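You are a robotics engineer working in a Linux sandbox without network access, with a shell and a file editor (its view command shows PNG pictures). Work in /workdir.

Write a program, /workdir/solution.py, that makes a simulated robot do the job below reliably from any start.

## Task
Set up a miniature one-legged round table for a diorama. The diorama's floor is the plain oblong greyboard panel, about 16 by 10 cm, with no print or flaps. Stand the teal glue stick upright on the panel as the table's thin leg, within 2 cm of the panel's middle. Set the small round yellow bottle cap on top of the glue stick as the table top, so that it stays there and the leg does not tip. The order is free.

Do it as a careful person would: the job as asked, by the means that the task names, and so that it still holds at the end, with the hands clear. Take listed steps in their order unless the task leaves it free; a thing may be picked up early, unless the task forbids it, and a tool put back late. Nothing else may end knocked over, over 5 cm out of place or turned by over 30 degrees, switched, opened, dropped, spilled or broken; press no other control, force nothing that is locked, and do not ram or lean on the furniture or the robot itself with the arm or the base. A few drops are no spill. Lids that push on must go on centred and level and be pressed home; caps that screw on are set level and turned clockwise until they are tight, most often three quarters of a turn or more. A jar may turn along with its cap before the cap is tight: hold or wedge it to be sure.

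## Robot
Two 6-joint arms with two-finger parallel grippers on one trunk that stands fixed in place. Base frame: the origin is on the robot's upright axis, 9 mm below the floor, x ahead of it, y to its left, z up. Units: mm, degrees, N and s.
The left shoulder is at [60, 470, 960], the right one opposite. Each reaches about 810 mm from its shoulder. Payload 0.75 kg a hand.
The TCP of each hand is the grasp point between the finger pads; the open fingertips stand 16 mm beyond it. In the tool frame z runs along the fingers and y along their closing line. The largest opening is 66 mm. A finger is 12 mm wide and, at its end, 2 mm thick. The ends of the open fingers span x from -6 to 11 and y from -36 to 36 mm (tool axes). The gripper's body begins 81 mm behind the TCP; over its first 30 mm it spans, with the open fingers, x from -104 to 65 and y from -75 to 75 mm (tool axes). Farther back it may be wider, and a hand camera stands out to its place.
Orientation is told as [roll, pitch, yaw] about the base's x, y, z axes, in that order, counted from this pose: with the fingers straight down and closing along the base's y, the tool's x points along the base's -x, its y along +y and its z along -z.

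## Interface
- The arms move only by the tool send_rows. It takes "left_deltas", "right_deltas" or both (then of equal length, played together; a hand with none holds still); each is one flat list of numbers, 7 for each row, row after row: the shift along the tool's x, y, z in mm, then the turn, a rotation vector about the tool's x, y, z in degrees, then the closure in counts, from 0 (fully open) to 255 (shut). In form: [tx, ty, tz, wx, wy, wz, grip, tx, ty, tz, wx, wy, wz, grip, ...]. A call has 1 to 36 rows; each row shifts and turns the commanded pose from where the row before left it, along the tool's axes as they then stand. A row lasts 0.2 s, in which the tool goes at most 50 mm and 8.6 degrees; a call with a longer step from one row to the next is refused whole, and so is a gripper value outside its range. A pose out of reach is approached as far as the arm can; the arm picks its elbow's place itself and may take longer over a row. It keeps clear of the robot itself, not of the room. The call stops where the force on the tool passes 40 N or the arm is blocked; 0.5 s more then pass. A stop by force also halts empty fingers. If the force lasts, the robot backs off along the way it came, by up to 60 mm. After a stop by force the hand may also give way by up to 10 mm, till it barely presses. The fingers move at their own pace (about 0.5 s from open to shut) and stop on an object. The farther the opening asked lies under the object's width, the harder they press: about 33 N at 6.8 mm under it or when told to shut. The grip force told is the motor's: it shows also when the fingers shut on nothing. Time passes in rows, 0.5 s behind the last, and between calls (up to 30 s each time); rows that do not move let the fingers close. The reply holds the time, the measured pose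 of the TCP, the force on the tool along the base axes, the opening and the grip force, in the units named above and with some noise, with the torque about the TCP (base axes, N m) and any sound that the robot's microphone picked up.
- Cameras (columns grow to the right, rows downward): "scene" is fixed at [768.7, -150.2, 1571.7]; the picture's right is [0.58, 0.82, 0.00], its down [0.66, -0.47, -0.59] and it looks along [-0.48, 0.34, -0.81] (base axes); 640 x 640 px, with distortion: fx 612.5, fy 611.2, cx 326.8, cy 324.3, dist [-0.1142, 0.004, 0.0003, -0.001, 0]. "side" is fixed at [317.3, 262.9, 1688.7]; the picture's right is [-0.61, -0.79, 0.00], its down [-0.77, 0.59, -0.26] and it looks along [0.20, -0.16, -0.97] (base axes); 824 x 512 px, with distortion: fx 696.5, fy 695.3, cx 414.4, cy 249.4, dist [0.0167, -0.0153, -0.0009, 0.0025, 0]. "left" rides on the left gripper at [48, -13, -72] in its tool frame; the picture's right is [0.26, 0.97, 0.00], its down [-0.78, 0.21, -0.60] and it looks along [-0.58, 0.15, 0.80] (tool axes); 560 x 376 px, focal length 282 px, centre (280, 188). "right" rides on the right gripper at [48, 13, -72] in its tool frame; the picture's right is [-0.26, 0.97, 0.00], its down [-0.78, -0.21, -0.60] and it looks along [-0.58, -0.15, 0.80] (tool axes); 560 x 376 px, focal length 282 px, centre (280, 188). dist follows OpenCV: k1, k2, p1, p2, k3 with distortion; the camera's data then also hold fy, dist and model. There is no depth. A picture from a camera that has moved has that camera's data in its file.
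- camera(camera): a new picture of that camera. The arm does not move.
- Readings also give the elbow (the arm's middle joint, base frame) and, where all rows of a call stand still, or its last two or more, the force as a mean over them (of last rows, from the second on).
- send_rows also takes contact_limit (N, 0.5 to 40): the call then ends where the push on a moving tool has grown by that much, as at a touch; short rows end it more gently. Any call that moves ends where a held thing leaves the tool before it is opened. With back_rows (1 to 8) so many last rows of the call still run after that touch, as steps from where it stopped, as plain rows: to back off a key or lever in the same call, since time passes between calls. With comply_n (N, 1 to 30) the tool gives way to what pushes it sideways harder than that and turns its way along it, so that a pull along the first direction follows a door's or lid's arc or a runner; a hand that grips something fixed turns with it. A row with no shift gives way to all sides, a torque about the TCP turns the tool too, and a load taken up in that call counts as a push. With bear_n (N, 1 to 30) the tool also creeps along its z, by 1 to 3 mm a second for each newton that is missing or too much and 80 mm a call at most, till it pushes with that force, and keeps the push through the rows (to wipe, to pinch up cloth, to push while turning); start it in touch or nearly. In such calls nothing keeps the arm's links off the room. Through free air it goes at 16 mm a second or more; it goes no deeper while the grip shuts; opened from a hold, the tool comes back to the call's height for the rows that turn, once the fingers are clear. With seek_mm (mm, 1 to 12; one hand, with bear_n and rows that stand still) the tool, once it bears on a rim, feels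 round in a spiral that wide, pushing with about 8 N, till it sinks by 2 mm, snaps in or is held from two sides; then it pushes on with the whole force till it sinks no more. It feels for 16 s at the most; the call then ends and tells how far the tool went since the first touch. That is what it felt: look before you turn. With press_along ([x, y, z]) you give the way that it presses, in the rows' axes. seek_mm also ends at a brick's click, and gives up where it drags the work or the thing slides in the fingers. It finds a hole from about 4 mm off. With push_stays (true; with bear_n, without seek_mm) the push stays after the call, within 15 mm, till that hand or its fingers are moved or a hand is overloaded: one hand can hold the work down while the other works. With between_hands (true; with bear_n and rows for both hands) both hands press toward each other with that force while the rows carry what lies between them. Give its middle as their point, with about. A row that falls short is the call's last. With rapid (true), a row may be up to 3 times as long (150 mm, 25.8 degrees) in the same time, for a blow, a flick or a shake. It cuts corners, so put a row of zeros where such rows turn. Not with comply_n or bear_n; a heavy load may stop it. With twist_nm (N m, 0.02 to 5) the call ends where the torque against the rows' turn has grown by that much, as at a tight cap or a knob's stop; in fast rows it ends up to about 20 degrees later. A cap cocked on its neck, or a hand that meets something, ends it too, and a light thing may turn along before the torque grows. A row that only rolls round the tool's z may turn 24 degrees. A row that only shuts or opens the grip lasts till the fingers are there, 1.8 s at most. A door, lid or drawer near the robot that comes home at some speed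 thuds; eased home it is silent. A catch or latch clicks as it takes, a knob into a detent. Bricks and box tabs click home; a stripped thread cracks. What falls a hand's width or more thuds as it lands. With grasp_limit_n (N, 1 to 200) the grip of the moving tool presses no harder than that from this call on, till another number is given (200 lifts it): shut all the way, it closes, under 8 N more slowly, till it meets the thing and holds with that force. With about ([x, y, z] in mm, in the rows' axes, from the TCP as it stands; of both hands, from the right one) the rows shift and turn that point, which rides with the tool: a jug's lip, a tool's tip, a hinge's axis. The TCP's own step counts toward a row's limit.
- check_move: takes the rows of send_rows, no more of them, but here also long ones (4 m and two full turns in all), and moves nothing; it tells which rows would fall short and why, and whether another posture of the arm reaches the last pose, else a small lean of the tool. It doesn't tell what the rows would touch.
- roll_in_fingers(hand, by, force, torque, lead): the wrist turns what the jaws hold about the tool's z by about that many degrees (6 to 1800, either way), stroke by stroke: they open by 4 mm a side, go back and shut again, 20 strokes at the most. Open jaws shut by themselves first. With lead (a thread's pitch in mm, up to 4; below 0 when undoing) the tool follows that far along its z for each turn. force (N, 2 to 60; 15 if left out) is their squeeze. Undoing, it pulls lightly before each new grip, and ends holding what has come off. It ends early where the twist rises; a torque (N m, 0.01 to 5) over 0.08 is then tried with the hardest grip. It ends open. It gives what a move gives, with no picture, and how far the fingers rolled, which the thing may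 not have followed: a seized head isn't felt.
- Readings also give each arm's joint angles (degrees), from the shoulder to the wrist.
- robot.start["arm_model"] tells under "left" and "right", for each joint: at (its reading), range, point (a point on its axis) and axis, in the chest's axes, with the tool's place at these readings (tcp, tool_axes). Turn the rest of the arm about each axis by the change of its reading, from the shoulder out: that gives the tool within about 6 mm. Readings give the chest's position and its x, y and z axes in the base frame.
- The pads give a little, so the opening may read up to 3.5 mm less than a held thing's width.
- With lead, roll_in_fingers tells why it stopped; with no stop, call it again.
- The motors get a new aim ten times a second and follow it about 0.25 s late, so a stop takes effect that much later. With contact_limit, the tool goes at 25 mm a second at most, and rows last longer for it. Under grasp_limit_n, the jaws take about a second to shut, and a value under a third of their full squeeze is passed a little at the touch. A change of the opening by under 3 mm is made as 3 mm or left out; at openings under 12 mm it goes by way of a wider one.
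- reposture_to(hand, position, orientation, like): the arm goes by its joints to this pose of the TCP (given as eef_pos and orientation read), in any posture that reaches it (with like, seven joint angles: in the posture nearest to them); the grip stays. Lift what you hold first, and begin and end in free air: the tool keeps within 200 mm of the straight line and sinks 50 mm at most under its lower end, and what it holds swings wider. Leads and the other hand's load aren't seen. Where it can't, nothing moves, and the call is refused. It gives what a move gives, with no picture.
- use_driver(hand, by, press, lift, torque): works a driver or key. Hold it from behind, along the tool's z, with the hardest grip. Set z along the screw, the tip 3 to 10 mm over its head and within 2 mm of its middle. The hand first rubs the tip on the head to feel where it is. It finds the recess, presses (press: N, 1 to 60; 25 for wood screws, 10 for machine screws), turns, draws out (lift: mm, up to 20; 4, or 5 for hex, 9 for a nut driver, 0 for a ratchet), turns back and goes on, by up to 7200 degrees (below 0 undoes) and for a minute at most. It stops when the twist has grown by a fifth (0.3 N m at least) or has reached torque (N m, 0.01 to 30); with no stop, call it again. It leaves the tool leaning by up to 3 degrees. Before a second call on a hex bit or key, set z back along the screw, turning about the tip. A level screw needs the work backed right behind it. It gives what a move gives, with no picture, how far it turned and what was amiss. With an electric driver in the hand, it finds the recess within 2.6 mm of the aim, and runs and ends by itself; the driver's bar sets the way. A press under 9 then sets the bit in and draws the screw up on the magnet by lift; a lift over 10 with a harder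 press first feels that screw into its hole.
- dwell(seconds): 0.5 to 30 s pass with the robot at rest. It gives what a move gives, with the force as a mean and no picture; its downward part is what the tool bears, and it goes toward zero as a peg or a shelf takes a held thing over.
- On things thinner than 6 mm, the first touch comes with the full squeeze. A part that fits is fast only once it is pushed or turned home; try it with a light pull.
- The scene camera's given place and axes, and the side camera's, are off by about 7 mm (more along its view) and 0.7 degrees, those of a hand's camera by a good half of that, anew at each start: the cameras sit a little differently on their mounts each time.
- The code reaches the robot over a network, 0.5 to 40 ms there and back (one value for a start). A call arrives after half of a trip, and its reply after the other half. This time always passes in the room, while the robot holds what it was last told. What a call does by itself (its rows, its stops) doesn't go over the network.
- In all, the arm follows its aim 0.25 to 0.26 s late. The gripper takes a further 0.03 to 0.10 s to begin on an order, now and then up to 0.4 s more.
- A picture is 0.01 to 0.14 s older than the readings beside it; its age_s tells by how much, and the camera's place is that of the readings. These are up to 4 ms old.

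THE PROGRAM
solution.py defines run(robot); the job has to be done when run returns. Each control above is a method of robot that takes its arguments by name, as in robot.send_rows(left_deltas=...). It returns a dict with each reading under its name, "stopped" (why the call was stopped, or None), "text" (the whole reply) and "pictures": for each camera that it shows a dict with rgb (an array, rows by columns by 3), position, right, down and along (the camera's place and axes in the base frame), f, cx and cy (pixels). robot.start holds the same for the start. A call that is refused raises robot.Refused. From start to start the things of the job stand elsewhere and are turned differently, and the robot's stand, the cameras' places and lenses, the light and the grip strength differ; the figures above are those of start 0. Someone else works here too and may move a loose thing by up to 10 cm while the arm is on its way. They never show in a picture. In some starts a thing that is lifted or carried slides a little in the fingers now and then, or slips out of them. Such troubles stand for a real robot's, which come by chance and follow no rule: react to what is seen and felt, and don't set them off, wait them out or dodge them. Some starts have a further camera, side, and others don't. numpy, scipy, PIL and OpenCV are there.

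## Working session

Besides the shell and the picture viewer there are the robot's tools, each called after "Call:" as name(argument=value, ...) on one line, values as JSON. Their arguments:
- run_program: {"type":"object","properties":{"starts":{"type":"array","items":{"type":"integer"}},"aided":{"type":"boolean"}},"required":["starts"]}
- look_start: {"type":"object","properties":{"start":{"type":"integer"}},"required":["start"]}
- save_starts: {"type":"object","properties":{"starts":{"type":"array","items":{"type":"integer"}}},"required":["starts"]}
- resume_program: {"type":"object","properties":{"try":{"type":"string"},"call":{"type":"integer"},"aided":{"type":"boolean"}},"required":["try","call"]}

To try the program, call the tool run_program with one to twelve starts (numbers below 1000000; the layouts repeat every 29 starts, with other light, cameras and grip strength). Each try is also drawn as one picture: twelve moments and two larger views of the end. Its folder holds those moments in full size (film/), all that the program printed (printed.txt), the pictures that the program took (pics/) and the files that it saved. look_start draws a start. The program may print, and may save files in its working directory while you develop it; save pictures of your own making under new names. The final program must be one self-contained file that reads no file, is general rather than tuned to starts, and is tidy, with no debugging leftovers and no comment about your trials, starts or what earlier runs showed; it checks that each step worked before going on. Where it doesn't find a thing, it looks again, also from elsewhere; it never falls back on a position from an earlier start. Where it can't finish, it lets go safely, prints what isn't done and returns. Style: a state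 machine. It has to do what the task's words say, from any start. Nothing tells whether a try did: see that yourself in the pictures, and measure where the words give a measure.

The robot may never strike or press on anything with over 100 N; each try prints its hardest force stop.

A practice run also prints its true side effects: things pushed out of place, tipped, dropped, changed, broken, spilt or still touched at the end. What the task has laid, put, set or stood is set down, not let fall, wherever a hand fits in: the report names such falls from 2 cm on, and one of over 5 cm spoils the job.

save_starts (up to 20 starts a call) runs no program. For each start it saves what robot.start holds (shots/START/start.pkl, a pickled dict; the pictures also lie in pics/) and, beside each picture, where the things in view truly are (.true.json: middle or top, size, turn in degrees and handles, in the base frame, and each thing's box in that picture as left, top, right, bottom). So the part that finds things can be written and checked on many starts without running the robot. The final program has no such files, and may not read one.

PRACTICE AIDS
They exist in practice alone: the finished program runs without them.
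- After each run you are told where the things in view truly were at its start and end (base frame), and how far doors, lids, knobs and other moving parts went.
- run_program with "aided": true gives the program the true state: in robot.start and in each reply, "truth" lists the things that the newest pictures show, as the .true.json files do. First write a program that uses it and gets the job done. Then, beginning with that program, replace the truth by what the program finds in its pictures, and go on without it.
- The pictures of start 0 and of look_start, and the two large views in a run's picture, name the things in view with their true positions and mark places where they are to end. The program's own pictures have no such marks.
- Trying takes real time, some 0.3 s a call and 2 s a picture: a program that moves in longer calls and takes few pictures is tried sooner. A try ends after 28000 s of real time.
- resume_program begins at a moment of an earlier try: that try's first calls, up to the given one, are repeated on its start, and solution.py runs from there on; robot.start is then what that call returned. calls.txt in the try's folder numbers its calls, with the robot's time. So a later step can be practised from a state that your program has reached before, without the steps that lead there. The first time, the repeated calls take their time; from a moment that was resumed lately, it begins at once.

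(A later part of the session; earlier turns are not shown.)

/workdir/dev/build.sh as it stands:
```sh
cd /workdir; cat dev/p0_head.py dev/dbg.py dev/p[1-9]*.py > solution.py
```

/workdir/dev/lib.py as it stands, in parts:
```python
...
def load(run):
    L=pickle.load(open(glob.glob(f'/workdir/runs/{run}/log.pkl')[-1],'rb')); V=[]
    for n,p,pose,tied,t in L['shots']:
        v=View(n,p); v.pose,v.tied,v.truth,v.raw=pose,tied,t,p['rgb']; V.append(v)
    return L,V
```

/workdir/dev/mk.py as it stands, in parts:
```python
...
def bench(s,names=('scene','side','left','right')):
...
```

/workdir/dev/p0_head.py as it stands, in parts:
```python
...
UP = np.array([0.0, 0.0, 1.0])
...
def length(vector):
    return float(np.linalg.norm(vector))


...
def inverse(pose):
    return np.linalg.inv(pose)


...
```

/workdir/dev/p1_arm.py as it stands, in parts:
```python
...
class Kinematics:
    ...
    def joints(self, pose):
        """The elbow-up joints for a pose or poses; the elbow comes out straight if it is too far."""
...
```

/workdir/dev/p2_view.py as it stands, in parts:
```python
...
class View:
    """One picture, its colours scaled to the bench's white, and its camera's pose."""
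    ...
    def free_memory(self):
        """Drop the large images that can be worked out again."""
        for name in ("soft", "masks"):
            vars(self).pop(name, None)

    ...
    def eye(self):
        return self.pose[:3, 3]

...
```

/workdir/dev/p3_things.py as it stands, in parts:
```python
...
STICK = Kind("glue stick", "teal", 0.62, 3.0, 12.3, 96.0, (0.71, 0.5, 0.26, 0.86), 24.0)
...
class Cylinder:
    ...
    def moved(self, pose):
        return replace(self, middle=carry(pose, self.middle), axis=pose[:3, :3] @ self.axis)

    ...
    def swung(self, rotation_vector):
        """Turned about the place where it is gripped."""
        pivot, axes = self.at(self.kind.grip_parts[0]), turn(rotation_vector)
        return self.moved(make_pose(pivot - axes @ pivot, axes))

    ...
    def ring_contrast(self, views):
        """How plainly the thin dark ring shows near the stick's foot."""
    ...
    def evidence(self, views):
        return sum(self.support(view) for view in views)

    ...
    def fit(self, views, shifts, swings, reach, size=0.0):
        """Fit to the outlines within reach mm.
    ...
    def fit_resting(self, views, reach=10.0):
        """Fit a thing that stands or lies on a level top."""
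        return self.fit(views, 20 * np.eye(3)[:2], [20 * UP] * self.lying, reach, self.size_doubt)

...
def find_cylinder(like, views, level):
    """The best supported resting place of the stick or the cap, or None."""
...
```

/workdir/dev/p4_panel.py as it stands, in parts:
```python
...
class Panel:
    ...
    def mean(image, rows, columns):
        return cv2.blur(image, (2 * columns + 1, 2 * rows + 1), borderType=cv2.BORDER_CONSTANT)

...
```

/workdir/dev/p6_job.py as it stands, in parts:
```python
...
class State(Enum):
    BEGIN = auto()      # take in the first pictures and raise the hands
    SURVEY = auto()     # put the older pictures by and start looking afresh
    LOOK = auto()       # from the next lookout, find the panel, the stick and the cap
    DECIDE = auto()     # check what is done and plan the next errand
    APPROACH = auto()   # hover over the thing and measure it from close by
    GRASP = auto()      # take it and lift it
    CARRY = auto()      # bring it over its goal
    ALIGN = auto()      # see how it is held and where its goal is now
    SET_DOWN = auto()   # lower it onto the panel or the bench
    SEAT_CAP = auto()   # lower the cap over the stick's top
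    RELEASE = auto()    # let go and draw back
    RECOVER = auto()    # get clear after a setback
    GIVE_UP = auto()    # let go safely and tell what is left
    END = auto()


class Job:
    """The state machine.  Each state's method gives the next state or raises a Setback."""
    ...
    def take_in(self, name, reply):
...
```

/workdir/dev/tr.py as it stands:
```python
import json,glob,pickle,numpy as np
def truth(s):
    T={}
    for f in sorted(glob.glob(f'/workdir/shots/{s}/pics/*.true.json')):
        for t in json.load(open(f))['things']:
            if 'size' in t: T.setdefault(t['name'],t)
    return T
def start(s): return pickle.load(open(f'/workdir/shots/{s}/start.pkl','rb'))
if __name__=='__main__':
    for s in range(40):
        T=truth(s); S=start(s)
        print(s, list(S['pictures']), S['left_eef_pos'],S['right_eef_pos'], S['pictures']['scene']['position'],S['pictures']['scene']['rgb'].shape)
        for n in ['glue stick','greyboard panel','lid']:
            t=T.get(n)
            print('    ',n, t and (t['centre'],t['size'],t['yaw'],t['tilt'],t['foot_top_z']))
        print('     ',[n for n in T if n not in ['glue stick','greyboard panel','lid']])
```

```bash
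cd /workdir && cat runs/033_start602103/pics/104_left.json; echo; cat dev/lib.py dev/show.py; ls runs/*/log.pkl | wc -l; cat > dev/swiv.py <<'E'
# every pick of the stick in the stored runs: how much its outline in the hand's picture changed after the grasp
import sys,glob,itertools,os,cv2,numpy as np,pickle
def teal(f):
    im=cv2.GaussianBlur(cv2.imread(f).astype(np.float32),(0,0),1); g=im.mean(2); w=np.median(im[g>=.7*np.percentile(g,95)],0); b,g,r=cv2.split(im/w)
    return np.minimum(g,b)*(b<1.45*g)>1.3*r+.03
out=[]
for d in sorted(glob.glob('/workdir/runs/0*')):
    if not os.path.exists(d+'/calls.txt'): continue
    L=[l.split()[-1] for l in open(d+'/calls.txt')]
    P=[p for p in sorted(glob.glob(d+'/pics/*.png')) if not os.path.basename(p).startswith('000')]
    if len(P)!=L.count('camera'): print('skip',d,len(P),L.count('camera')); continue
    G=[];k=0
    for kind,g in itertools.groupby(L):
        n=len(list(g))
        if kind=='camera': G.append(P[k:k+n]); k+=n
        else: G.append(n if kind=='send_rows' else 'R')
    one=lambda g:isinstance(g,list) and len(g)==1
    for i in range(4,len(G)-2):
        if one(G[i]) and G[i-1]==4 and isinstance(G[i-2],list) and G[i-3]==1 and isinstance(G[i+2],list):
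            f=G[i][0]; a=teal(f)
            if a[40:260,180:380].sum()<500: continue
            side=f.split('_')[-1]; later=[]; j=i+1
            while j+1<len(G) and isinstance(G[j],int) and G[j]<7 and isinstance(G[j+1],list):
                later.append(G[j+1]); j+=2
            if not later or not later[0][0].endswith(side): continue
            im=cv2.imread(f)[100:180,250:330].reshape(-1,3).astype(float)
            if ((im[:,0]<.6*im[:,1])&(im[:,2]>im[:,1])).mean()>.2: continue
            iou=[(a&teal(g[0])).sum()/(a|teal(g[0])).sum() for g in later]
            out.append((min(iou),d,f,later,iou))
pickle.dump(out,open('/tmp/picks.pkl','wb'))
print(len(out))
for o in sorted(out,key=lambda o:o[0])[:40]: print(o[1][14:],os.path.basename(o[2]),np.round(o[4],2))
E
python dev/swiv.py
```

```text
{"position": [456.7, 23.2, 872.9], "right": [-0.8982, 0.2431, -0.3663], "down": [-0.1995, 0.5168, 0.8325], "along": [0.3918, 0.8208, -0.4157], "f": 282.3, "cx": 280.0, "cy": 188.0, "age_s": 0.11}
import glob,sys,time,pickle,json
sys.path.insert(0,'/workdir/dev')
from tr import *; from mont import mont
for f in ['/workdir/dev/p0_head.py','/workdir/dev/dbg.py']+sorted(glob.glob('/workdir/dev/p[1-9]*.py')): exec(compile(open(f).read(),f,'exec'))
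np.set_printoptions(precision=1,suppress=True,linewidth=170)
cv2.setNumThreads(1)
def load(run):
    L=pickle.load(open(glob.glob(f'/workdir/runs/{run}/log.pkl')[-1],'rb')); V=[]
    for n,p,pose,tied,t in L['shots']:
        v=View(n,p); v.pose,v.tied,v.truth,v.raw=pose,tied,t,p['rgb']; V.append(v)
    return L,V
from lib import *
def draw(v,bodies=(),crop=None,scale=1):
    im=cv2.resize(v.raw[...,::-1].copy(),None,fx=scale,fy=scale,interpolation=cv2.INTER_CUBIC)
    for c,col in (('teal',(0,0,255)),('yellow',(255,0,255))):
        for p in v.outlines[c]: cv2.circle(im,np.intp((p+.5)*scale),0 if scale<3 else 1,col,-1)
    for b in bodies:
        ring=ROUND@across(b.axis)*b.radius
        for part in {0,b.kind.colour_from,1}:
            cv2.polylines(im,[np.int32((v.project(b.at(part)+ring)+.5)*scale)],True,(0,255,0),1)
    if crop is not None:
        c=np.intp(v.project(np.array(crop[0],float))*scale); r=crop[1]*scale
        im=cv2.getRectSubPix(im,(2*r,2*r),tuple(map(float,c)))
    return im
def body(v,n):
    t=v.truth['truth'][n]; return t and np.array(t['centre'])
if __name__=='__main__':
    L,V=load(sys.argv[1]); idx=list(map(int,sys.argv[2:]))
    print([(i,v.name,v.truth['tag'][:3]) for i,v in enumerate(V) if not v.fixed and v.truth['tag']!='SURVEY'])
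    cv2.imwrite('/workdir/v/a.png',mont([draw(V[i]) for i in idx],3,560,376,[f"{i} {V[i].name} {V[i].truth['tag']}" for i in idx]))
69
142
033_start366692 021_left.png [0.26 0.26 0.26]
031_start49474 022_left.png [0.3  0.31 0.31]
020_start74 166_left.png [0.34 0.34 0.34]
023_start146 023_left.png [0.34 0.34 0.34]
033_start673230 023_left.png [0.36 0.36 0.36]
025_start5802 021_right.png [0.39 0.36 0.36]
025_start2914 023_left.png [0.4  0.4  0.39]
033_start602103 146_left.png [0.4 0.4 0.4]
027_start1179 023_left.png [0.4 0.4 0.4]
029_start2004 024_left.png [0.4 0.4 0.4]
024_start163 022_right.png [0.41 0.41 0.41]
029_start2002 051_left.png [0.5  0.43]
021_start107 106_left.png [0.83 0.43]
030_start223611 023_right.png [0.62 0.52]
020_start74 107_left.png [0.9  0.91 0.59 0.56 0.57 0.56 0.57 0.56]
025_start2918 023_right.png [0.58 0.58 0.58]
020_start74 030_left.png [0.61 0.61 0.61 0.6  0.6 ]
021_start95 271_right.png [0.65 0.64 0.63]
033_start323546 023_left.png [0.64 0.64 0.64]
022_start112 162_left.png [0.66 0.65]
021_start107 060_left.png [0.66 0.74 0.73]
030_start186612 024_left.png [0.66 0.66]
027_start1238 221_left.png [0.67 0.67]
033_start595348 044_left.png [0.69 0.69]
027_start1217 151_right.png [0.69 0.69]
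024_start152 059_left.png [0.69 0.7 ]
029_start2014 022_left.png [0.7  0.72]
033_start602103 104_left.png [0.7 0.7 0.7 0.7]
021_start95 189_right.png [0.7  0.72 0.74]
028_start1183 043_right.png [0.71 0.72]
031_start90894 088_right.png [0.72 0.72]
022_start113 023_left.png [0.73 0.72]
033_start701485 110_left.png [0.79 0.72]
030_start327059 024_left.png [0.73 0.72]
020_start69 077_left.png [0.72 0.72]
022_start124 039_left.png [0.72 0.74]
033_start673230 066_right.png [0.75 0.73]
021_start95 062_right.png [0.73 0.75 0.74]
031_start186727 107_left.png [0.75 0.74 0.75]
024_start154 023_left.png [0.74 0.74]
```

```bash
cd /workdir && cat > dev/swiv2.py <<'E'
import sys,pickle,cv2,numpy as np,os,json
out=sorted(pickle.load(open('/tmp/picks.pkl','rb')),key=lambda o:o[0])[int(sys.argv[1]):int(sys.argv[2])]
rows=[]
for m,d,f,later,iou in out:
    a=cv2.imread(f)[0:300,150:450]; b=cv2.imread(later[0][0])[0:300,150:450]
    s=[p for p in later[0] if 'scene' in p][0]; J=json.load(open(s[:-3]+'json')); H=json.load(open(later[0][0][:-3]+'json'))
    p=np.array(H['position'])+100*np.array(H['along'])-J['position']; c=np.array([p@J['right'],p@J['down']])/(p@J['along'])*J['f']+[J['cx'],J['cy']]
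    c=cv2.resize(cv2.getRectSubPix(cv2.imread(s),(130,130),tuple(map(float,c))),(300,300),interpolation=cv2.INTER_CUBIC)
    r=cv2.resize(np.hstack([a,b,c]),(600,200),interpolation=cv2.INTER_AREA); cv2.putText(r,d[14:]+' '+os.path.basename(f)[:3],(3,14),0,.5,(0,0,255),1); rows.append(r)
while len(rows)%3: rows.append(rows[0]*0)
cv2.imwrite('/tmp/sw.png',np.vstack([np.hstack(rows[i:i+3]) for i in range(0,len(rows),3)]))
E
python dev/swiv2.py 0 21
```

```text
(no output)
```

View /tmp/sw.png

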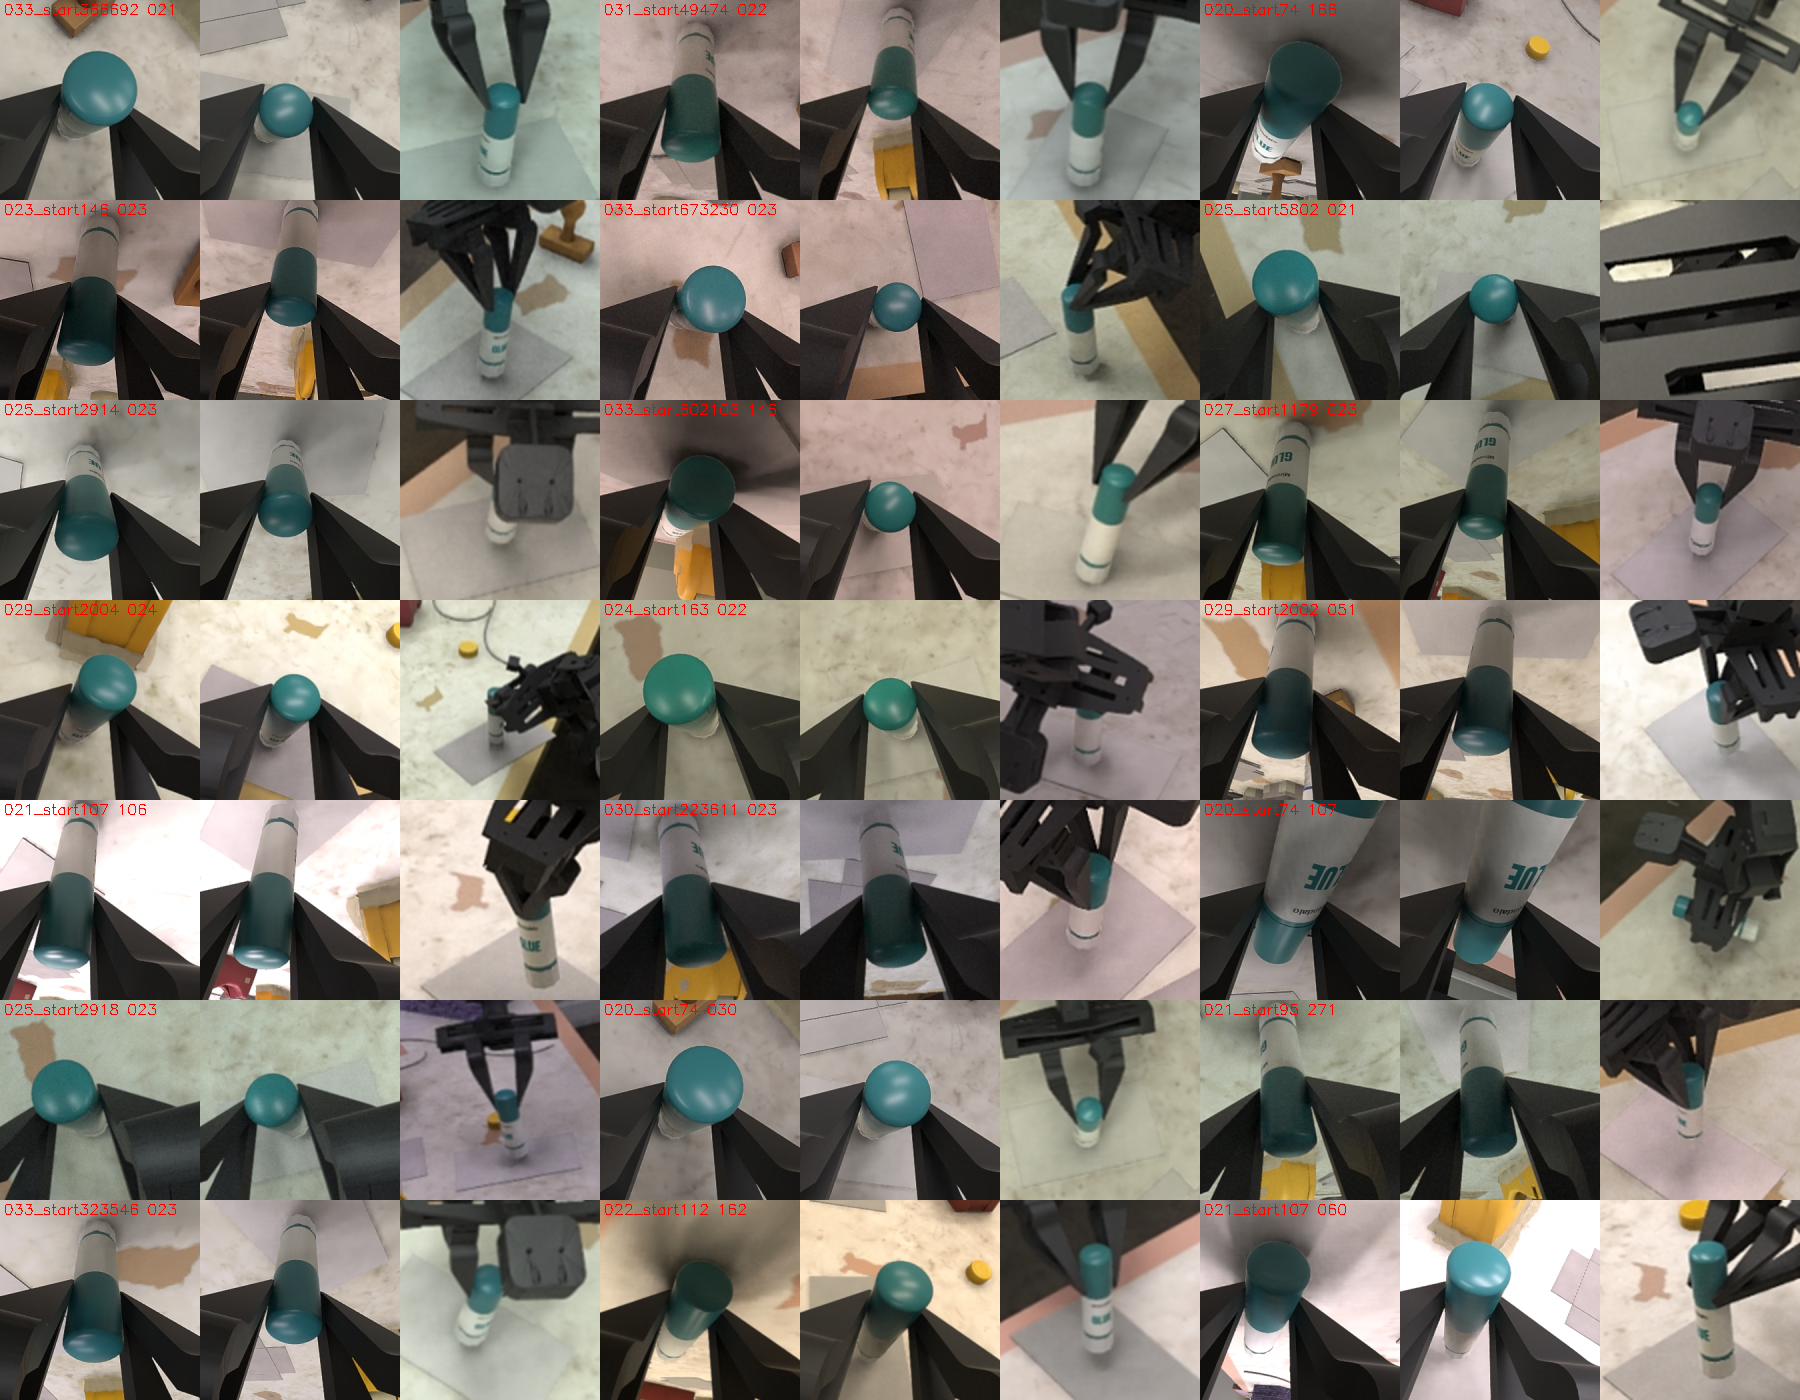

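```bash
cd /workdir && mkdir -p bak/v2 && cp dev/p[0-6]_*.py bak/v2/ && sh dev/build.sh && wc -l solution.py && cat dev/sum.py dev/fin.py dev/d.sh dev/ed.py
```

```text
1756 solution.py
import sys,glob,re,pickle,numpy as np
for d in sorted(glob.glob('/workdir/runs/%s*'%sys.argv[1])):
    try: T=open(d+'/debug.txt').read().split('\n')
    except OSError: continue
    o=[]
    for l in T:
        w=l.split()
        if not w: continue
        l=re.sub(r'\.0\b','',l).replace(', ',' ')
        if w[0]=='plan': m=re.match(r'\s*plan \w+ (\w+) (\S+) (\w+) (\S+).* (\w+)$',l); o.append(f"\n    {m[1]} {m[3][0]}{m[4]} c{m[2]}{'' if m[5]=='True' else ' relay'}:")
        elif w[0]=='panel': o.append('p'+w[-1])
        elif w[0]=='held': m=re.search(r'tilt (\S+) \[(\S*?)[ \]].*?(?:true tilt (\d+).*)?$',l); o.append(f"t{m[1]}/{m[3] or ''}({m[2]})")
        elif w[0]=='gripped': o.append('G'+w[1])
        elif w[0]=='set': o.append(l.strip())
        elif w[0]=='tap': m=re.search(r'(\[.*?\]) purchase (\S+) q \[\S+ \S+ (\S+)',l); o.append(f"TAP{m[1]}g{m[2]}b{m[3]}")
        elif w[0] in('RECOVER','GIVE_UP','STOP','REFUSED'): o.append(w[0])
        elif w[0]=='view' and w[3]=='False' and int(w[1])>3: o.append('untied'+w[1])
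        elif w[0]=='verdict': v=l
    print(d.split('/')[-1],' '.join(o),v)
from show import *
ims=[];lab=[]
for run in sys.argv[1:]:
    L,V=load(run)
    k=max(i for i,v in enumerate(V) if v.truth['tag']!='SURVEY')+1
    W=V[k:k+4]; t=V[-1].truth['truth']; s=t['glue stick']
    st=Cylinder(STICK,np.r_[s['centre'][:2],L['height']+2+s['size'][2]/2],UP,s['size'][0]/2,s['size'][2],0.004).fit_resting(W)
    cap=Cylinder(CAP,st.top,UP,15.7,12.5).fit_perched(W)
    lev=Cylinder(CAP,st.top-UP*3,UP,15.7,12.5).fit(W,3*np.eye(3),[],5)
    print(run,s['size'],np.array([st.support(v) for v in W])*10,cap.middle-st.top,round(cap.tilt,1),np.array([cap.support(v) for v in W])*10,lev.middle-st.top,np.array([lev.support(v) for v in W])*10)
    for v in W:
        ims.append(cv2.resize(draw(v,crop=(st.top,40),scale=4),(240,240),interpolation=cv2.INTER_AREA)); lab.append(run[4:]+v.name)
cv2.imwrite('/workdir/v/a.png',mont(ims,4,240,240,lab))
# usage: d.sh run 'regex' [sed range]
grep -E "$2" /workdir/runs/$1/debug.txt | sed -n "${3:-1,\$}p" | sed 's/\.0\b//g; s/, / /g; s/^  */ /'
def sub(f,a,b):
    f='/workdir/dev/'+f if not f.startswith('/') else f
    import glob; f=glob.glob(f+'*')[0] if not f.endswith('.py') else f
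    s=open(f).read(); assert s.count(a)==1,(f,a,s.count(a)); open(f,'w').write(s.replace(a,b))
```

Call:
run_program(starts=[602103], aided=true)

```text
start 602103: the program ran to its end; ended at 548 s after 258 calls; force stops 0; side effects: none; picture: runs/034_start602103/film.png
truly, at the start (base frame, mm): glue stick middle [436.0, 98.0, 820.0], turned 60.0 degrees; greyboard panel middle [569.0, 17.0, 810.0], turned 50.0 degrees; lid middle [402.0, -197.0, 815.0], turned 86.0 degrees; lot stamp middle [493.0, 248.0, 846.0], turned 176.0 degrees; water bottle middle [460.0, 459.0, 915.0], turned 170.0 degrees; blank wall middle [660.0, -148.0, 809.0], turned to 0.0 degrees (shut 0.0, open 90.0); tape roll middle [767.0, 50.0, 881.0], turned to 0.0 degrees (shut 0.0, open 360.0)
truly, at the end (base frame, mm): glue stick middle [569.0, 15.0, 860.0], turned -22.0 degrees; greyboard panel middle [569.0, 17.0, 810.0], turned 50.0 degrees; lid middle [568.0, 14.0, 905.0], turned -174.0 degrees; water bottle middle [460.0, 459.0, 915.0], turned 170.0 degrees; lot stamp middle [493.0, 248.0, 846.0], turned 176.0 degrees
truly, parts that move: blank wall turns from 0 (shut) to 90 (open) degrees: 0 at the start, 0 to 0 on the way, 0 at the end; tape roll turns from 0 (shut) to 360 (open) degrees: 0 at the start, 0 to 0 on the way, 0 at the end; blank wall turns from 0 (shut) to 90 (open) degrees: 0 at the start, 0 to 0 on the way, 0 at the end; blank wall turns from 0 (shut) to 90 (open) degrees: 0 at the start, 0 to 0 on the way, 0 at the end; blank wall turns from 0 (shut) to 90 (open) degrees: 0 at the start, 0 to 0 on the way, 0 at the end; blank wall turns from 0 (shut) to 90 (open) degrees: 0 at the start, 0 to 0 on the way, 0 at the end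; blank wall turns from 0 (shut) to 90 (open) degrees: 0 at the start, 0 to 0 on the way, 0 at the end; blank wall turns from 0 (shut) to 90 (open) degrees: 0 at the start, 0 to 0 on the way, 0 at the end
Setback in APPROACH: the glue stick is not seen where it was
Setback in GRASP: the left arm was stopped (stopped in row 5 (left hand): the held thing left the tool; the commanded pose is now the measured one)
Setback in CARRY: the left arm was stopped (stopped in row 9 (left hand): the held thing left the tool; the commanded pose is now the measured one)
Done: the stick stands 2 mm from the panel's middle with the cap on top.
```

```bash
cd /workdir && python dev/sum.py 034; sh dev/d.sh 034_start602103 'plan|held|in hand|refit|STOP|RECOVER|gripped| set|^  stick'; cat runs/033_start602103/calls.txt | head -0
```

```text
034_start602103 p0.93 
    stick l105@0.26 c7.8 relay: RECOVER p1.24 
    stick l82.5@0.86 c12.6 relay: p1.24 
    stick l82.5@0.86 c11.5 relay: p1.33 
    stick l82.5@0.86 c10.8 relay: p1.36 
    stick l82.5@0.86 c10.8 relay: G22.1 STOP RECOVER p1.33 
    stick l82.5@0.71 c11.1 relay: p1.39 
    stick l82.5@0.71 c11.1 relay: p1.43 
    stick l82.5@0.71 c11 relay: p1.41 
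    stick l82.5@0.71 c11 relay: G22.1 STOP RECOVER p1.37 
    stick l90@0.71 c9.2 relay: p1.33 
    stick l90@0.71 c9.3 relay: p1.40 
    stick l90@0.71 c9.1 relay: p1.39 
    stick l90@0.71 c9.2 relay: G22.1 t89.8/90(0.6) t89.9/90(0.6) set [-0.2 0.3 0] p1.38 
    stick l-60@0.71 c3.2: G22.1 t0.7/1(0.8) p0.44 t0.5/1(0.9) set [0.4 -0.8 -0.4] p0.61 
    cap r45@0.5 c6.7: G30.7 t0.4/1(0.6) t0.5/1(0.6) TAP[-0.5 -0.7 -8.1]g10.3b39 t1.3/2(0.6) p0.54   verdict 1.6 [-1.1 -0.6 -4.2] 1.6
 stick [434.6 98.3 823] tilt 90 d 22.8 h 96.6 sup [1 0.7 0.3 0.8] ERR [-1.4 0.3 3] true tilt 90 [24 23 98] 
 plan glue stick 7.8 left 105@0.26 0.1 to ([460 40 823] -90) False
RECOVER 17 s 231 MB
 stick [456.3 183.3 821] tilt 90 d 22.9 h 97.5 sup [0.9 0.7 0 0.7] ERR [-1.7 1.3 1] true tilt 90 [24 23 98] 
 plan glue stick 12.6 left 82.5@0.86 3.5 to ([460 40 821] 90) False
 stick [456.3 183.4 820.9] tilt 90 d 23 h 97.2 sup [0.9 0.7 0 0.7 0.9 0.8 0.7 0.7] ERR [-1.7 1.4 0.9] true tilt 90 [24 23 98] 
 plan glue stick 11.5 left 82.5@0.86 2.9 to ([460 40 821] 90) False
 stick [456.3 183.4 820.9] tilt 90 d 23 h 97.3 sup [0.9 0.7 0 0.7 0.9 0.8 0.7 0.7 0.9 0.8 0 0.7] ERR [-1.7 1.4 0.9] true tilt 90 [24 23 98] 
 plan glue stick 10.8 left 82.5@0.86 2.7 to ([460 40 821] 90) False
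 stick [456.3 183.5 820.9] tilt 90 d 23 h 97.2 sup [0.9 0.7 0 0.7 0.9 0.8 0.7 0.7 0.9 0.8 0 0.7 0.9 0.8 0.7 0.7] ERR [-1.7 1.5 0.9] true tilt 90 [24 23 98] 
 plan glue stick 10.8 left 82.5@0.86 2.7 to ([460 40 821] 90) False
 gripped 22.1 [-0.6 0.5 -0.7]
 in hand [37.1 0.4 12.7] [455.9 184 821] tilt 90 d 22.7 h 99 sup [0.6] ERR [-2.1 2 1] true tilt 90 [24 23 98]
STOP stopped in row 5 (left hand): the held thing left the tool; the commanded pose is now the measured one
RECOVER 76 s 303 MB
 stick [448.3 170.2 820.7] tilt 90 d 22.7 h 99 sup [0.8 0.7 1 0.8] ERR [-1.7 2.2 0.7] true tilt 90 [24 23 98] 
 plan glue stick 11.1 left 82.5@0.71 3.2 to ([500 120 821] 180) False
 stick [448.2 170.2 820.8] tilt 90 d 22.8 h 98.8 sup [0.8 0.7 1 0.8 0.8 0.8 0.7 0.8] ERR [-1.8 2.2 0.8] true tilt 90 [24 23 98] 
 plan glue stick 11.1 left 82.5@0.71 3.2 to ([500 120 821] 180) False
 stick [448.4 170.2 820.8] tilt 90 d 22.8 h 98.7 sup [0.8 0.7 1 0.8 0.8 0.8 0.7 0.8 0.7 0.8 0 0.8] ERR [-1.6 2.2 0.8] true tilt 90 [24 23 98] 
 plan glue stick 11 left 82.5@0.71 3.2 to ([500 120 821] 180) False
 stick [448.3 170.2 820.8] tilt 90 d 22.9 h 98.6 sup [0.8 0.7 1 0.8 0.8 0.8 0.7 0.8 0.7 0.8 0 0.8 0.7 0.8 0.8 0.8] ERR [-1.7 2.2 0.8] true tilt 90 [24 23 98] 
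 plan glue stick 11 left 82.5@0.71 3.2 to ([500 120 821] 180) False
 gripped 22.1 [-1.1 0.5 -0.9]
 in hand [22.2 0.5 9.7] [448.1 170.5 821.6] tilt 90 d 22.9 h 98.6 sup [0.5] ERR [-1.9 1.5 1.6] true tilt 90 [24 23 98]
STOP stopped in row 9 (left hand): the held thing left the tool; the commanded pose is now the measured one
RECOVER 138 s 330 MB
 stick [468 150.8 820.8] tilt 90 d 22.9 h 98.5 sup [0.7 0.6 0.7 0.9] ERR [-2 1.8 0.8] true tilt 90 [24 23 98] 
 plan glue stick 9.2 left 90@0.71 0.6 to ([500 120 821] 180) False
 stick [468 150.9 820.8] tilt 90 d 22.9 h 98.4 sup [0.7 0.6 0.7 0.9 0.7 0.8 0.8 1] ERR [-2 1.9 0.8] true tilt 90 [24 23 98] 
 plan glue stick 9.3 left 90@0.71 0.7 to ([500 120 821] 180) False
 stick [468 150.8 820.9] tilt 90 d 23 h 98.3 sup [0.7 0.6 0.7 0.9 0.6 0.8 0.8 1 0.6 0.8 0 1] ERR [-2 1.8 0.9] true tilt 90 [24 23 98] 
 plan glue stick 9.1 left 90@0.71 0.6 to ([500 120 821] 180) False
 stick [468.1 150.8 820.9] tilt 90 d 23 h 98.1 sup [0.7 0.6 0.7 0.9 0.6 0.8 0.8 1 0.6 0.8 0 1 0.7 0.9 0.9 1] ERR [-1.9 1.8 0.9] true tilt 90 [24 23 98] 
 plan glue stick 9.2 left 90@0.71 0.6 to ([500 120 821] 180) False
 gripped 22.1 [0.2 1 -1.7]
 in hand [22.6 0.6 7.1] [468.7 151.4 821.5] tilt 90 d 23 h 98.3 sup [0.6] ERR [-2.3 2.4 1.5] true tilt 90 [24 23 98]
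 refit [8.1 7.3]
 held [22.4 0.6 7.4] [-57.3 -0.2 -0.5] tilt 89.8 [0.6 0.2 0.5 0.1] gap 22.1 [499.5 120.2 848] tilt 89.8 d 23 h 98.3 sup [] ERR [-0.5 1.2 1] true tilt 90 [24 23 98]
 refit [6 5.2]
 held [22.7 0.6 7.4] [-57.3 -0.2 -0.5] tilt 89.9 [0.6] gap 22.1 [499.9 120.1 830.7] tilt 89.9 d 23 h 98.3 sup [] ERR [-0.1 1.1 0.7] true tilt 90 [24 23 98]
 set [-0.2 0.3 0]
 stick [499.4 121.3 820.9] tilt 90 d 23 h 98.2 sup [0.8 0.7 0.9 1] ERR [-0.6 1.3 0.9] true tilt 90 [24 23 98] 
 plan glue stick 3.2 left -60@0.71 0.9 to ([566 17 860] 0) True
 gripped 22.1 [1.6 -0.8 0.5]
 in hand [-13.4 0.2 19.2] [499.5 120.5 821] tilt 90 d 22.9 h 98.2 sup [0.7] ERR [-1.5 1.5 1] true tilt 90 [24 23 98]
 refit [12.1 11.3]
 held [-13 0.1 18.7] [49.5 -0.1 -28.9] tilt 0.7 [0.8 0.6 0.5 0.6] gap 22.1 [564.3 14.1 887.5] tilt 0.7 d 22.9 h 98.2 sup [] ERR [-2.7 1.1 0.5] true tilt 1 [24 23 98]
 refit [8.6 7.8]
 held [-12.9 0 18.6] [49.5 -0.1 -28.9] tilt 0.5 [0.9] gap 22.1 [564.8 15.2 867.8] tilt 0.5 d 22.9 h 98.2 sup [] ERR [-3.2 1.2 0.8] true tilt 1 [24 23 98]
 set [0.4 -0.8 -0.4]
 stick [566.6 16.5 858.8] tilt 0 d 22.9 h 98.8 sup [1 1 1 0.8] ERR [-2.4 1.5 -1.2] true tilt 0 [24 23 98] 
 plan bottle cap 6.7 right 45@0.5 2.5 to ([567 16 916] 0) True
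 gripped 30.7 [-0.3 1.2 -0.6]
 in hand [5.4 -0.3 12.5] [399.5 -192.2 816.1] tilt 0 d 30.6 h 12.4 sup [0.5] ERR [-2.5 4.8 1.1] true tilt 0 [32 32 13]
 refit [7.2 6.4]
 held [4.9 -0.4 13] [-40 0.1 -41.1] tilt 0.4 [0.6 0.5 0.4 -0.1] gap 30.7 [567.8 14 940] tilt 0.4 d 30.6 h 12.4 sup [] ERR [-2.2 1 -0] true tilt 1 [32 32 13]
 stick [566.6 16.2 860.3] tilt 0 d 22.8 h 97.8 sup [0.8 0.9 1 0] ERR [-2.4 1.2 0.3] true tilt 0 [24 23 98]
 refit [8.2 7.4]
 held [5.5 -0.4 13.2] [-39.5 0.1 -41.5] tilt 0.5 [0.6 0.4 0.4 0.1] gap 30.7 [565.4 16.4 922.9] tilt 0.5 d 30.6 h 12.4 sup [] ERR [-2.6 1.4 -0.1] true tilt 1 [32 32 13]
 stick [566.6 16.2 860.2] tilt 0 d 22.9 h 97.7 sup [0.8 0.8 0.6 0.7 0] ERR [-2.4 1.2 0.2] true tilt 0 [24 23 98] cap-stick [-1.2 0.2 62.6] true [-1 0 63]
 refit [5.6 4.8 3.4 2.1]
 held [6 -0.4 11.9] [-39.9 0.1 -41.1] tilt 1.3 [0.6] gap 30.7 [565.4 15.2 908.7] tilt 1.3 d 30.6 h 12.4 sup [] ERR [-3.6 1.2 1.7] true tilt 2 [32 32 13]
 stick [566.9 16.1 860.2] tilt 0 d 22.8 h 97.6 sup [0.3 0.3 0.4 0.2] ERR [-2.1 1.1 0.2] true tilt 0 [24 23 98] 
```

View /workdir/runs/034_start602103/film.png

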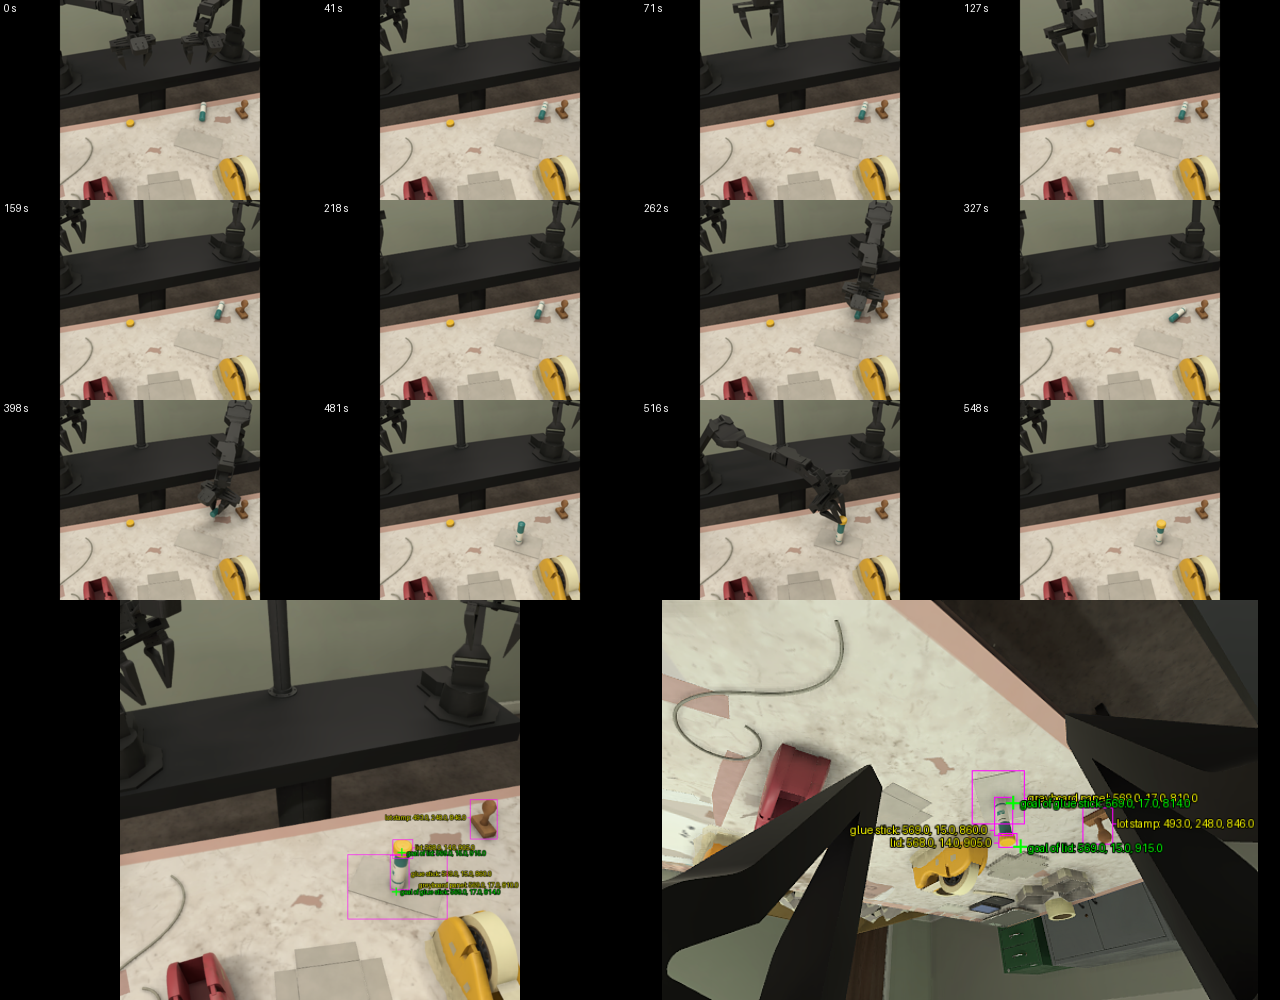

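Call:
save_starts(starts=[602103])

```text
shots/602103: start.pkl, pics/000_scene.true.json, pics/000_right.true.json, pics/000_left.true.json, pics/000_side.true.json
```

```bash
cd /workdir && python - <<'E'
import glob,re,numpy as np
rows=[]
for f in sorted(glob.glob('runs/0[23]*/debug.txt')):
    T=open(f).read().split('\n')
    for i,l in enumerate(T):
        if l.strip().startswith('set ['):
            j=i-1; seq=[]
            while T[j].strip().startswith('lower'): seq.insert(0,tuple(map(float,T[j].split()[1:3]))); j-=1
            plan=[t for t in T[:i] if t.strip().startswith('plan')][-1].split()
            rows.append((eval(l.split('set')[1])[2],f[5:-10],plan[2],plan[-1],seq))
print(len(rows), np.percentile([r[0] for r in rows],[0,2,10,50,90,98,100]))
rows.sort(key=lambda r:r[0])
for r in rows[:10]+rows[-5:]: print(r)
E
```

```text
90 [-4.5   -3.498 -1.62   0.3    1.21   2.72   6.1  ]
(-4.5, '021_start81', 'stick', 'True', [(4.5, -2.0), (3.1, 0.0), (-0.6, 0.0)])
(-4.2, '020_start74', 'stick', 'True', [(6.1, -1.5), (4.9, 0.0), (3.1, 0.0), (0.8, 0.0), (-0.3, 0.0)])
(-3.3, '025_start5809', 'stick', 'True', [(4.2, 0.0), (3.5, 0.8), (2.9, 1.7), (0.8, 0.0), (0.7, 1.4)])
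(-3.1, '022_start136', 'stick', 'False', [(7.9, -1.8), (7.0, -1.2), (5.4, 0.0), (4.5, 0.6), (2.0, 0.0), (1.1, 0.6), (0.9, 1.9), (0.9, 3.4), (0.9, 4.9)])
(-2.8, '024_start152', 'stick', 'True', [(2.8, 0.0), (2.2, 0.8), (1.2, 1.3), (1.2, 2.8), (1.2, 4.3)])
(-2.5, '025_start11602', 'cap', 'False', [(4.3, 0.0), (3.6, 0.8), (1.6, 0.0), (1.6, 1.5), (1.6, 3.0), (1.6, 4.5)])
(-2.4, '022_start113', 'stick', 'True', [(4.5, -2.0), (1.7, 0.0), (1.7, 1.5), (1.7, 3.0), (1.6, 4.4)])
(-2.1, '020_start78', 'stick', 'False', [(5.1, 0.0), (5.0, 1.4), (2.3, 0.0), (2.3, 1.5), (2.2, 2.9), (1.9, 4.1)])
(-1.8, '024_start155', 'stick', 'True', [(4.8, 0.0), (3.4, 0.0), (3.1, 1.2), (2.4, 2.0), (2.3, 3.4), (2.3, 4.9)])
(-1.6, '022_start112', 'stick', 'True', [(2.4, -1.9), (2.5, -0.3), (2.4, 1.1), (2.4, 2.6), (2.4, 4.1)])
(2.1, '020_start74', 'stick', 'False', [(6.6, -2.0), (6.2, -0.9), (6.2, 0.6), (6.2, 2.1), (6.2, 3.6), (6.2, 5.1)])
(2.1, '020_start76', 'stick', 'True', [(6.1, -1.5), (6.1, -0.0), (6.1, 1.4), (6.1, 2.9), (6.1, 4.4)])
(2.5, '025_start5802', 'stick', 'True', [(6.7, -1.5), (6.8, 0.0), (6.5, 1.2), (6.5, 2.7), (6.5, 4.2)])
(3.5, '023_start150', 'stick', 'False', [(7.5, -1.5), (7.5, -0.0), (7.5, 1.5), (7.5, 3.0), (7.5, 4.5)])
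(6.1, '028_start1183', 'stick', 'True', [(10.3, -1.5), (10.3, 0.0), (10.2, 1.4), (10.2, 2.9), (10.2, 4.4)])
```

```bash
cd /workdir && cat > dev/swdata.py <<'E'
# cases for the held stick's fit: (name, the stick as gripped (tool frame), tool pose, views, true tilt)
from lib import *
import os,re,types
os.makedirs('/tmp/sw',exist_ok=True)
def slim(V):
    for v in V: v.free_memory(); v.raw=v.rgb
    return [dict(vars(v)) for v in V]
def replay(run,start,seq):
    S=pickle.load(open(f'/workdir/shots/{start}/start.pkl','rb')); job=Job(types.SimpleNamespace(start=S,Refused=KeyError))
    told={s:inverse(job.arms[s].read_pose)@View(s,S['pictures'][s]).told for s in job.arms}
    for n in job.cameras: job.take_in(n,S)
    got={}
    for f in sorted(glob.glob(f'/workdir/runs/{run}/pics/*.png')):
        k,n=os.path.basename(f)[:-4].split('_'); k=int(k)
        if k==0 or k>max(max(a[-1]) for _,_,a in seq): continue
        p=json.load(open(f[:-3]+'json')); p['rgb']=cv2.imread(f)[...,::-1].copy()
        if n in job.arms:
            a=job.arms[n]; a.read_pose=View(n,p).told@inverse(told[n]); a.joints=a.kinematics.joints(a.read_pose)
            a.gap=23 if any(k==g or k in [l[0] for l in al] for _,g,al in seq) or k in (51,55,60) else 66
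        v=job.take_in(n,dict(pictures={n:p})); got[k]=(v,job.arms[n].mount if n in job.arms else None); v.free_memory()
    for before,g,aligns in seq:
        W=[got[k][0] for k in before]; P=lambda k:got[k][0].pose@inverse(got[k][1])
        st=find_cylinder(job.things[STICK],W[:4],job.bench.height).fit_resting(W,6)
        h=replace(st,size_doubt=.004).fit([got[g][0]],4*np.eye(3),[],10.).moved(inverse(P(g)))
        for al in aligns: yield f'{run}_{al[0]}',h,P(al[0]),[got[k][0] for k in al],None
def logged(run):
    L,V=load(run); tags=[v.truth['tag'] for v in V]
    for g in [i for i,t in enumerate(tags) if t=='GRASP' and V[i].truth['gap']<27.5]:
        k=g
        while tags[k-1] in('SURVEY','LOOK','APPROACH'): k-=1
        W=[v for v in V[k:g] if v.tied]; P=lambda v:v.pose@inverse(v.truth['mount'])
        st=find_cylinder(Cylinder(STICK,np.zeros(3),UP,STICK.radius,STICK.height),W[-5:],L['height'])
        if not st: continue
        h=replace(st.fit_resting(W,6),size_doubt=.004).fit([V[g]],4*np.eye(3),[],10.).moved(inverse(P(V[g])))
        i=g+1
        while i<len(V) and tags[i] in('ALIGN','SET_DOWN'):
            j=i+1
            while j<len(V) and tags[j]=='ALIGN' and V[j].name!=V[g].name: j+=1
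            t=V[j-1].truth['truth']['glue stick']
            yield f'{run}_{i}',h,P(V[i]),[v for v in V[i:j] if v.tied],t and t['tilt']
            i=j
def save(cases):
    for name,h,pose,W,t in cases: pickle.dump((name,(h.middle,h.axis,h.radius,h.height),pose,slim(W),t),open(f'/tmp/sw/{name}.pkl','wb'))
if sys.argv[1]=='r': save(replay('033_start602103',602103,[([91,92,93,94,97,99],104,[[109,110,111,112],[114],[116,117,118,119],[121]]),([133,134,135,136,138,141],146,[[150,151,152,153],[155,156,157,158],[160]])]))
else:
    for f in sorted(glob.glob('/workdir/runs/0[23]*/log.pkl')):
        try: save(logged(f.split('/')[-2]))
        except Exception as e: print(f,repr(e))
E
cd dev && (python swdata.py r > /tmp/r.log 2>&1 & python swdata.py l > /tmp/l.log 2>&1; wait); cat /tmp/r.log /tmp/l.log | tail -20; ls /tmp/sw | wc -l; ls /tmp/sw | grep 033
```

```text
194
033_start602103_109.pkl
033_start602103_114.pkl
033_start602103_116.pkl
033_start602103_121.pkl
033_start602103_150.pkl
033_start602103_155.pkl
033_start602103_160.pkl
```

```bash
cd /workdir && cat > dev/swfit.py <<'E'
from show import *
def case(f):
    name,h,pose,W,t=pickle.load(open(f,'rb')); V=[]
    for w in W: v=View.__new__(View); vars(v).update(w); V.append(v)
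    return name,Cylinder(STICK,*h,0.004).moved(pose),pose,V,t
if __name__=='__main__':
  R=[]
  for f in sorted(glob.glob('/tmp/sw/*.pkl'))[int(sys.argv[1])::2]:
    name,b,pose,V,t=case(f); A=pose[:3,:3]; shifts,hinge=(A*[4,1,4]).T,A[:,1]
    t0=time.process_time()
    opts=[b.fit(V,shifts,[],2.5),b.fit(V,shifts,[],14.)]+[b.swung(hinge*a).fit(V,shifts,10*hinge,14.) for a in range(-120,121,20)]
    ang=lambda o:np.degrees(np.arctan2(np.cross(b.axis,o.axis)@hinge,b.axis@o.axis))
    R.append((name,t,b.tilt,len(V),time.process_time()-t0,np.array([[ang(o),o.evidence(V[:1]),o.evidence(V[1:]),o.ring_contrast(V[:1]),o.ring_contrast(V[1:]),length(o.top-b.top)] for o in opts])))
  pickle.dump(R,open('/tmp/swres%s.pkl'%sys.argv[1],'wb'))
E
cd dev && (python swfit.py 0 & python swfit.py 1; wait); cat > swres.py <<'E'
import pickle,numpy as np
np.set_printoptions(precision=2,suppress=True,linewidth=170)
R=pickle.load(open('/tmp/swres0.pkl','rb'))+pickle.load(open('/tmp/swres1.pkl','rb')); out=[]
for name,t,tilt,n,dt,o in R:
    m=o[:,1]+o[:,2]/4+o[:,3]+o[:,4]; a=m[:2].argmax(); b=2+m[2:].argmax()
    out.append((m[b]-m[a],name,t,round(tilt),n,o[a],o[b]))
print('time',np.mean([r[4] for r in R]))
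out.sort(key=lambda o:-o[0])
for o in out[:24]: print('%.2f'%o[0],*o[1:])
print([(o[1],round(o[0],2),round(o[6][0])) for o in out if '033' in o[1]])
print('angles',np.percentile([abs(o[6][0]) for o in out if o[4]>1],[50,75,90,95]),np.percentile([abs(o[6][0]) for o in out if o[4]==1],[50,75,90,95]))
E
python swres.py
```

```text
time 1.919095193829898
2.08 033_start602103_116 None 0 4 [0.   0.45 0.5  0.   0.   4.77] [68.55  0.98  1.93  0.14  1.05 18.56]
1.91 033_start602103_109 None 1 4 [0.   0.45 0.66 0.   0.   5.32] [69.59  0.97  1.91  0.11  0.97 19.21]
0.73 033_start602103_155 None 1 4 [ 0.    0.47  1.35  0.    0.03 20.43] [ 6.8   0.57  1.87  0.    0.54 20.28]
0.71 020_start74_74 1 0 4 [ 0.   -0.33  0.34  0.05  0.    4.61] [19.41  0.23  1.12  0.    0.   27.81]
0.69 033_start602103_150 None 1 4 [ 0.    0.47  1.42  0.    0.02 21.2 ] [ 9.39  0.67  1.87  0.    0.4  20.66]
0.68 033_start602103_121 None 0 1 [0.   0.48 0.   0.   0.   8.01] [67.7   0.97  0.    0.2   0.   18.06]
0.68 020_start74_78 1 1 1 [ 0.   -0.45  0.    0.02  0.    7.54] [-112.83    0.25    0.      0.      0.     51.48]
0.65 033_start602103_114 None 0 1 [0.   0.48 0.   0.   0.   8.21] [67.54  0.96  0.    0.17  0.   17.99]
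0.37 025_start2902_15 None 0 1 [0.   0.4  0.   0.   0.   0.47] [27.08  0.76  0.    0.    0.    3.53]
0.35 025_start5802_9 None 1 3 [ 0.    0.46 -0.73  0.    0.   24.4 ] [10.18  0.66 -0.44  0.    0.08 25.21]
0.33 025_start5802_12 None 0 3 [ 0.    0.49 -0.6   0.    0.01 27.24] [ 9.98  0.7  -0.48  0.    0.1  27.54]
0.31 024_start163_19 None 0 1 [ 0.    0.37  0.    0.    0.   23.95] [ 9.93  0.69  0.    0.    0.   25.4 ]
0.26 020_start74_23 1 1 1 [ 0.    0.53  0.    0.    0.   10.35] [14.02  0.79  0.    0.    0.   11.36]
0.25 020_start74_58 92 87 4 [0.   0.45 0.61 0.   0.   2.95] [3.95 0.53 0.61 0.   0.17 3.47]
0.24 023_start150_23 None 90 4 [ 0.   -0.32 -0.8   0.    0.    3.99] [-7.79 -0.18 -0.38  0.    0.    8.46]
0.23 025_start2918_19 None 0 1 [ 0.    0.47  0.    0.    0.   14.49] [13.18  0.7   0.    0.    0.   15.14]
0.23 022_start136_23 None 90 4 [ 0.    0.59 -0.32  0.    0.47  3.8 ] [-10.44   0.72   0.03   0.     0.48   2.7 ]
0.22 020_start74_19 1 0 4 [ 0.    0.42  1.1   0.    0.09 10.94] [13.08  0.85  0.64  0.    0.   11.42]
0.22 020_start79_20 4 4 1 [0.   0.39 0.   0.   0.   0.48] [-3.05  0.62  0.    0.    0.    0.51]
0.22 022_start136_27 None 90 1 [0.   0.49 0.   0.   0.   5.52] [-10.02   0.71   0.     0.     0.     2.14]
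0.22 033_start602103_160 None 1 1 [ 0.    0.44  0.    0.    0.   19.71] [12.29  0.66  0.    0.    0.   20.56]
0.19 032_start423273_15 1 0 1 [0.   0.66 0.   0.   0.   0.36] [10.72  0.84  0.    0.    0.    1.51]
0.17 021_start95_111 1 7 1 [0.   0.71 0.   0.29 0.   1.26] [-4.71  0.72  0.    0.45  0.    2.86]
0.15 025_start11602_15 None 0 1 [0.   0.5  0.   0.   0.   0.29] [30.53  0.65  0.    0.    0.    3.54]
[('033_start602103_116', np.float64(2.08), 69), ('033_start602103_109', np.float64(1.91), 70), ('033_start602103_155', np.float64(0.73), 7), ('033_start602103_150', np.float64(0.69), 9), ('033_start602103_121', np.float64(0.68), 68), ('033_start602103_114', np.float64(0.65), 68), ('033_start602103_160', np.float64(0.22), 12)]
angles [ 1.01  2.03  9.21 13.44] [ 2.27  6.55 26.64 36.18]
```

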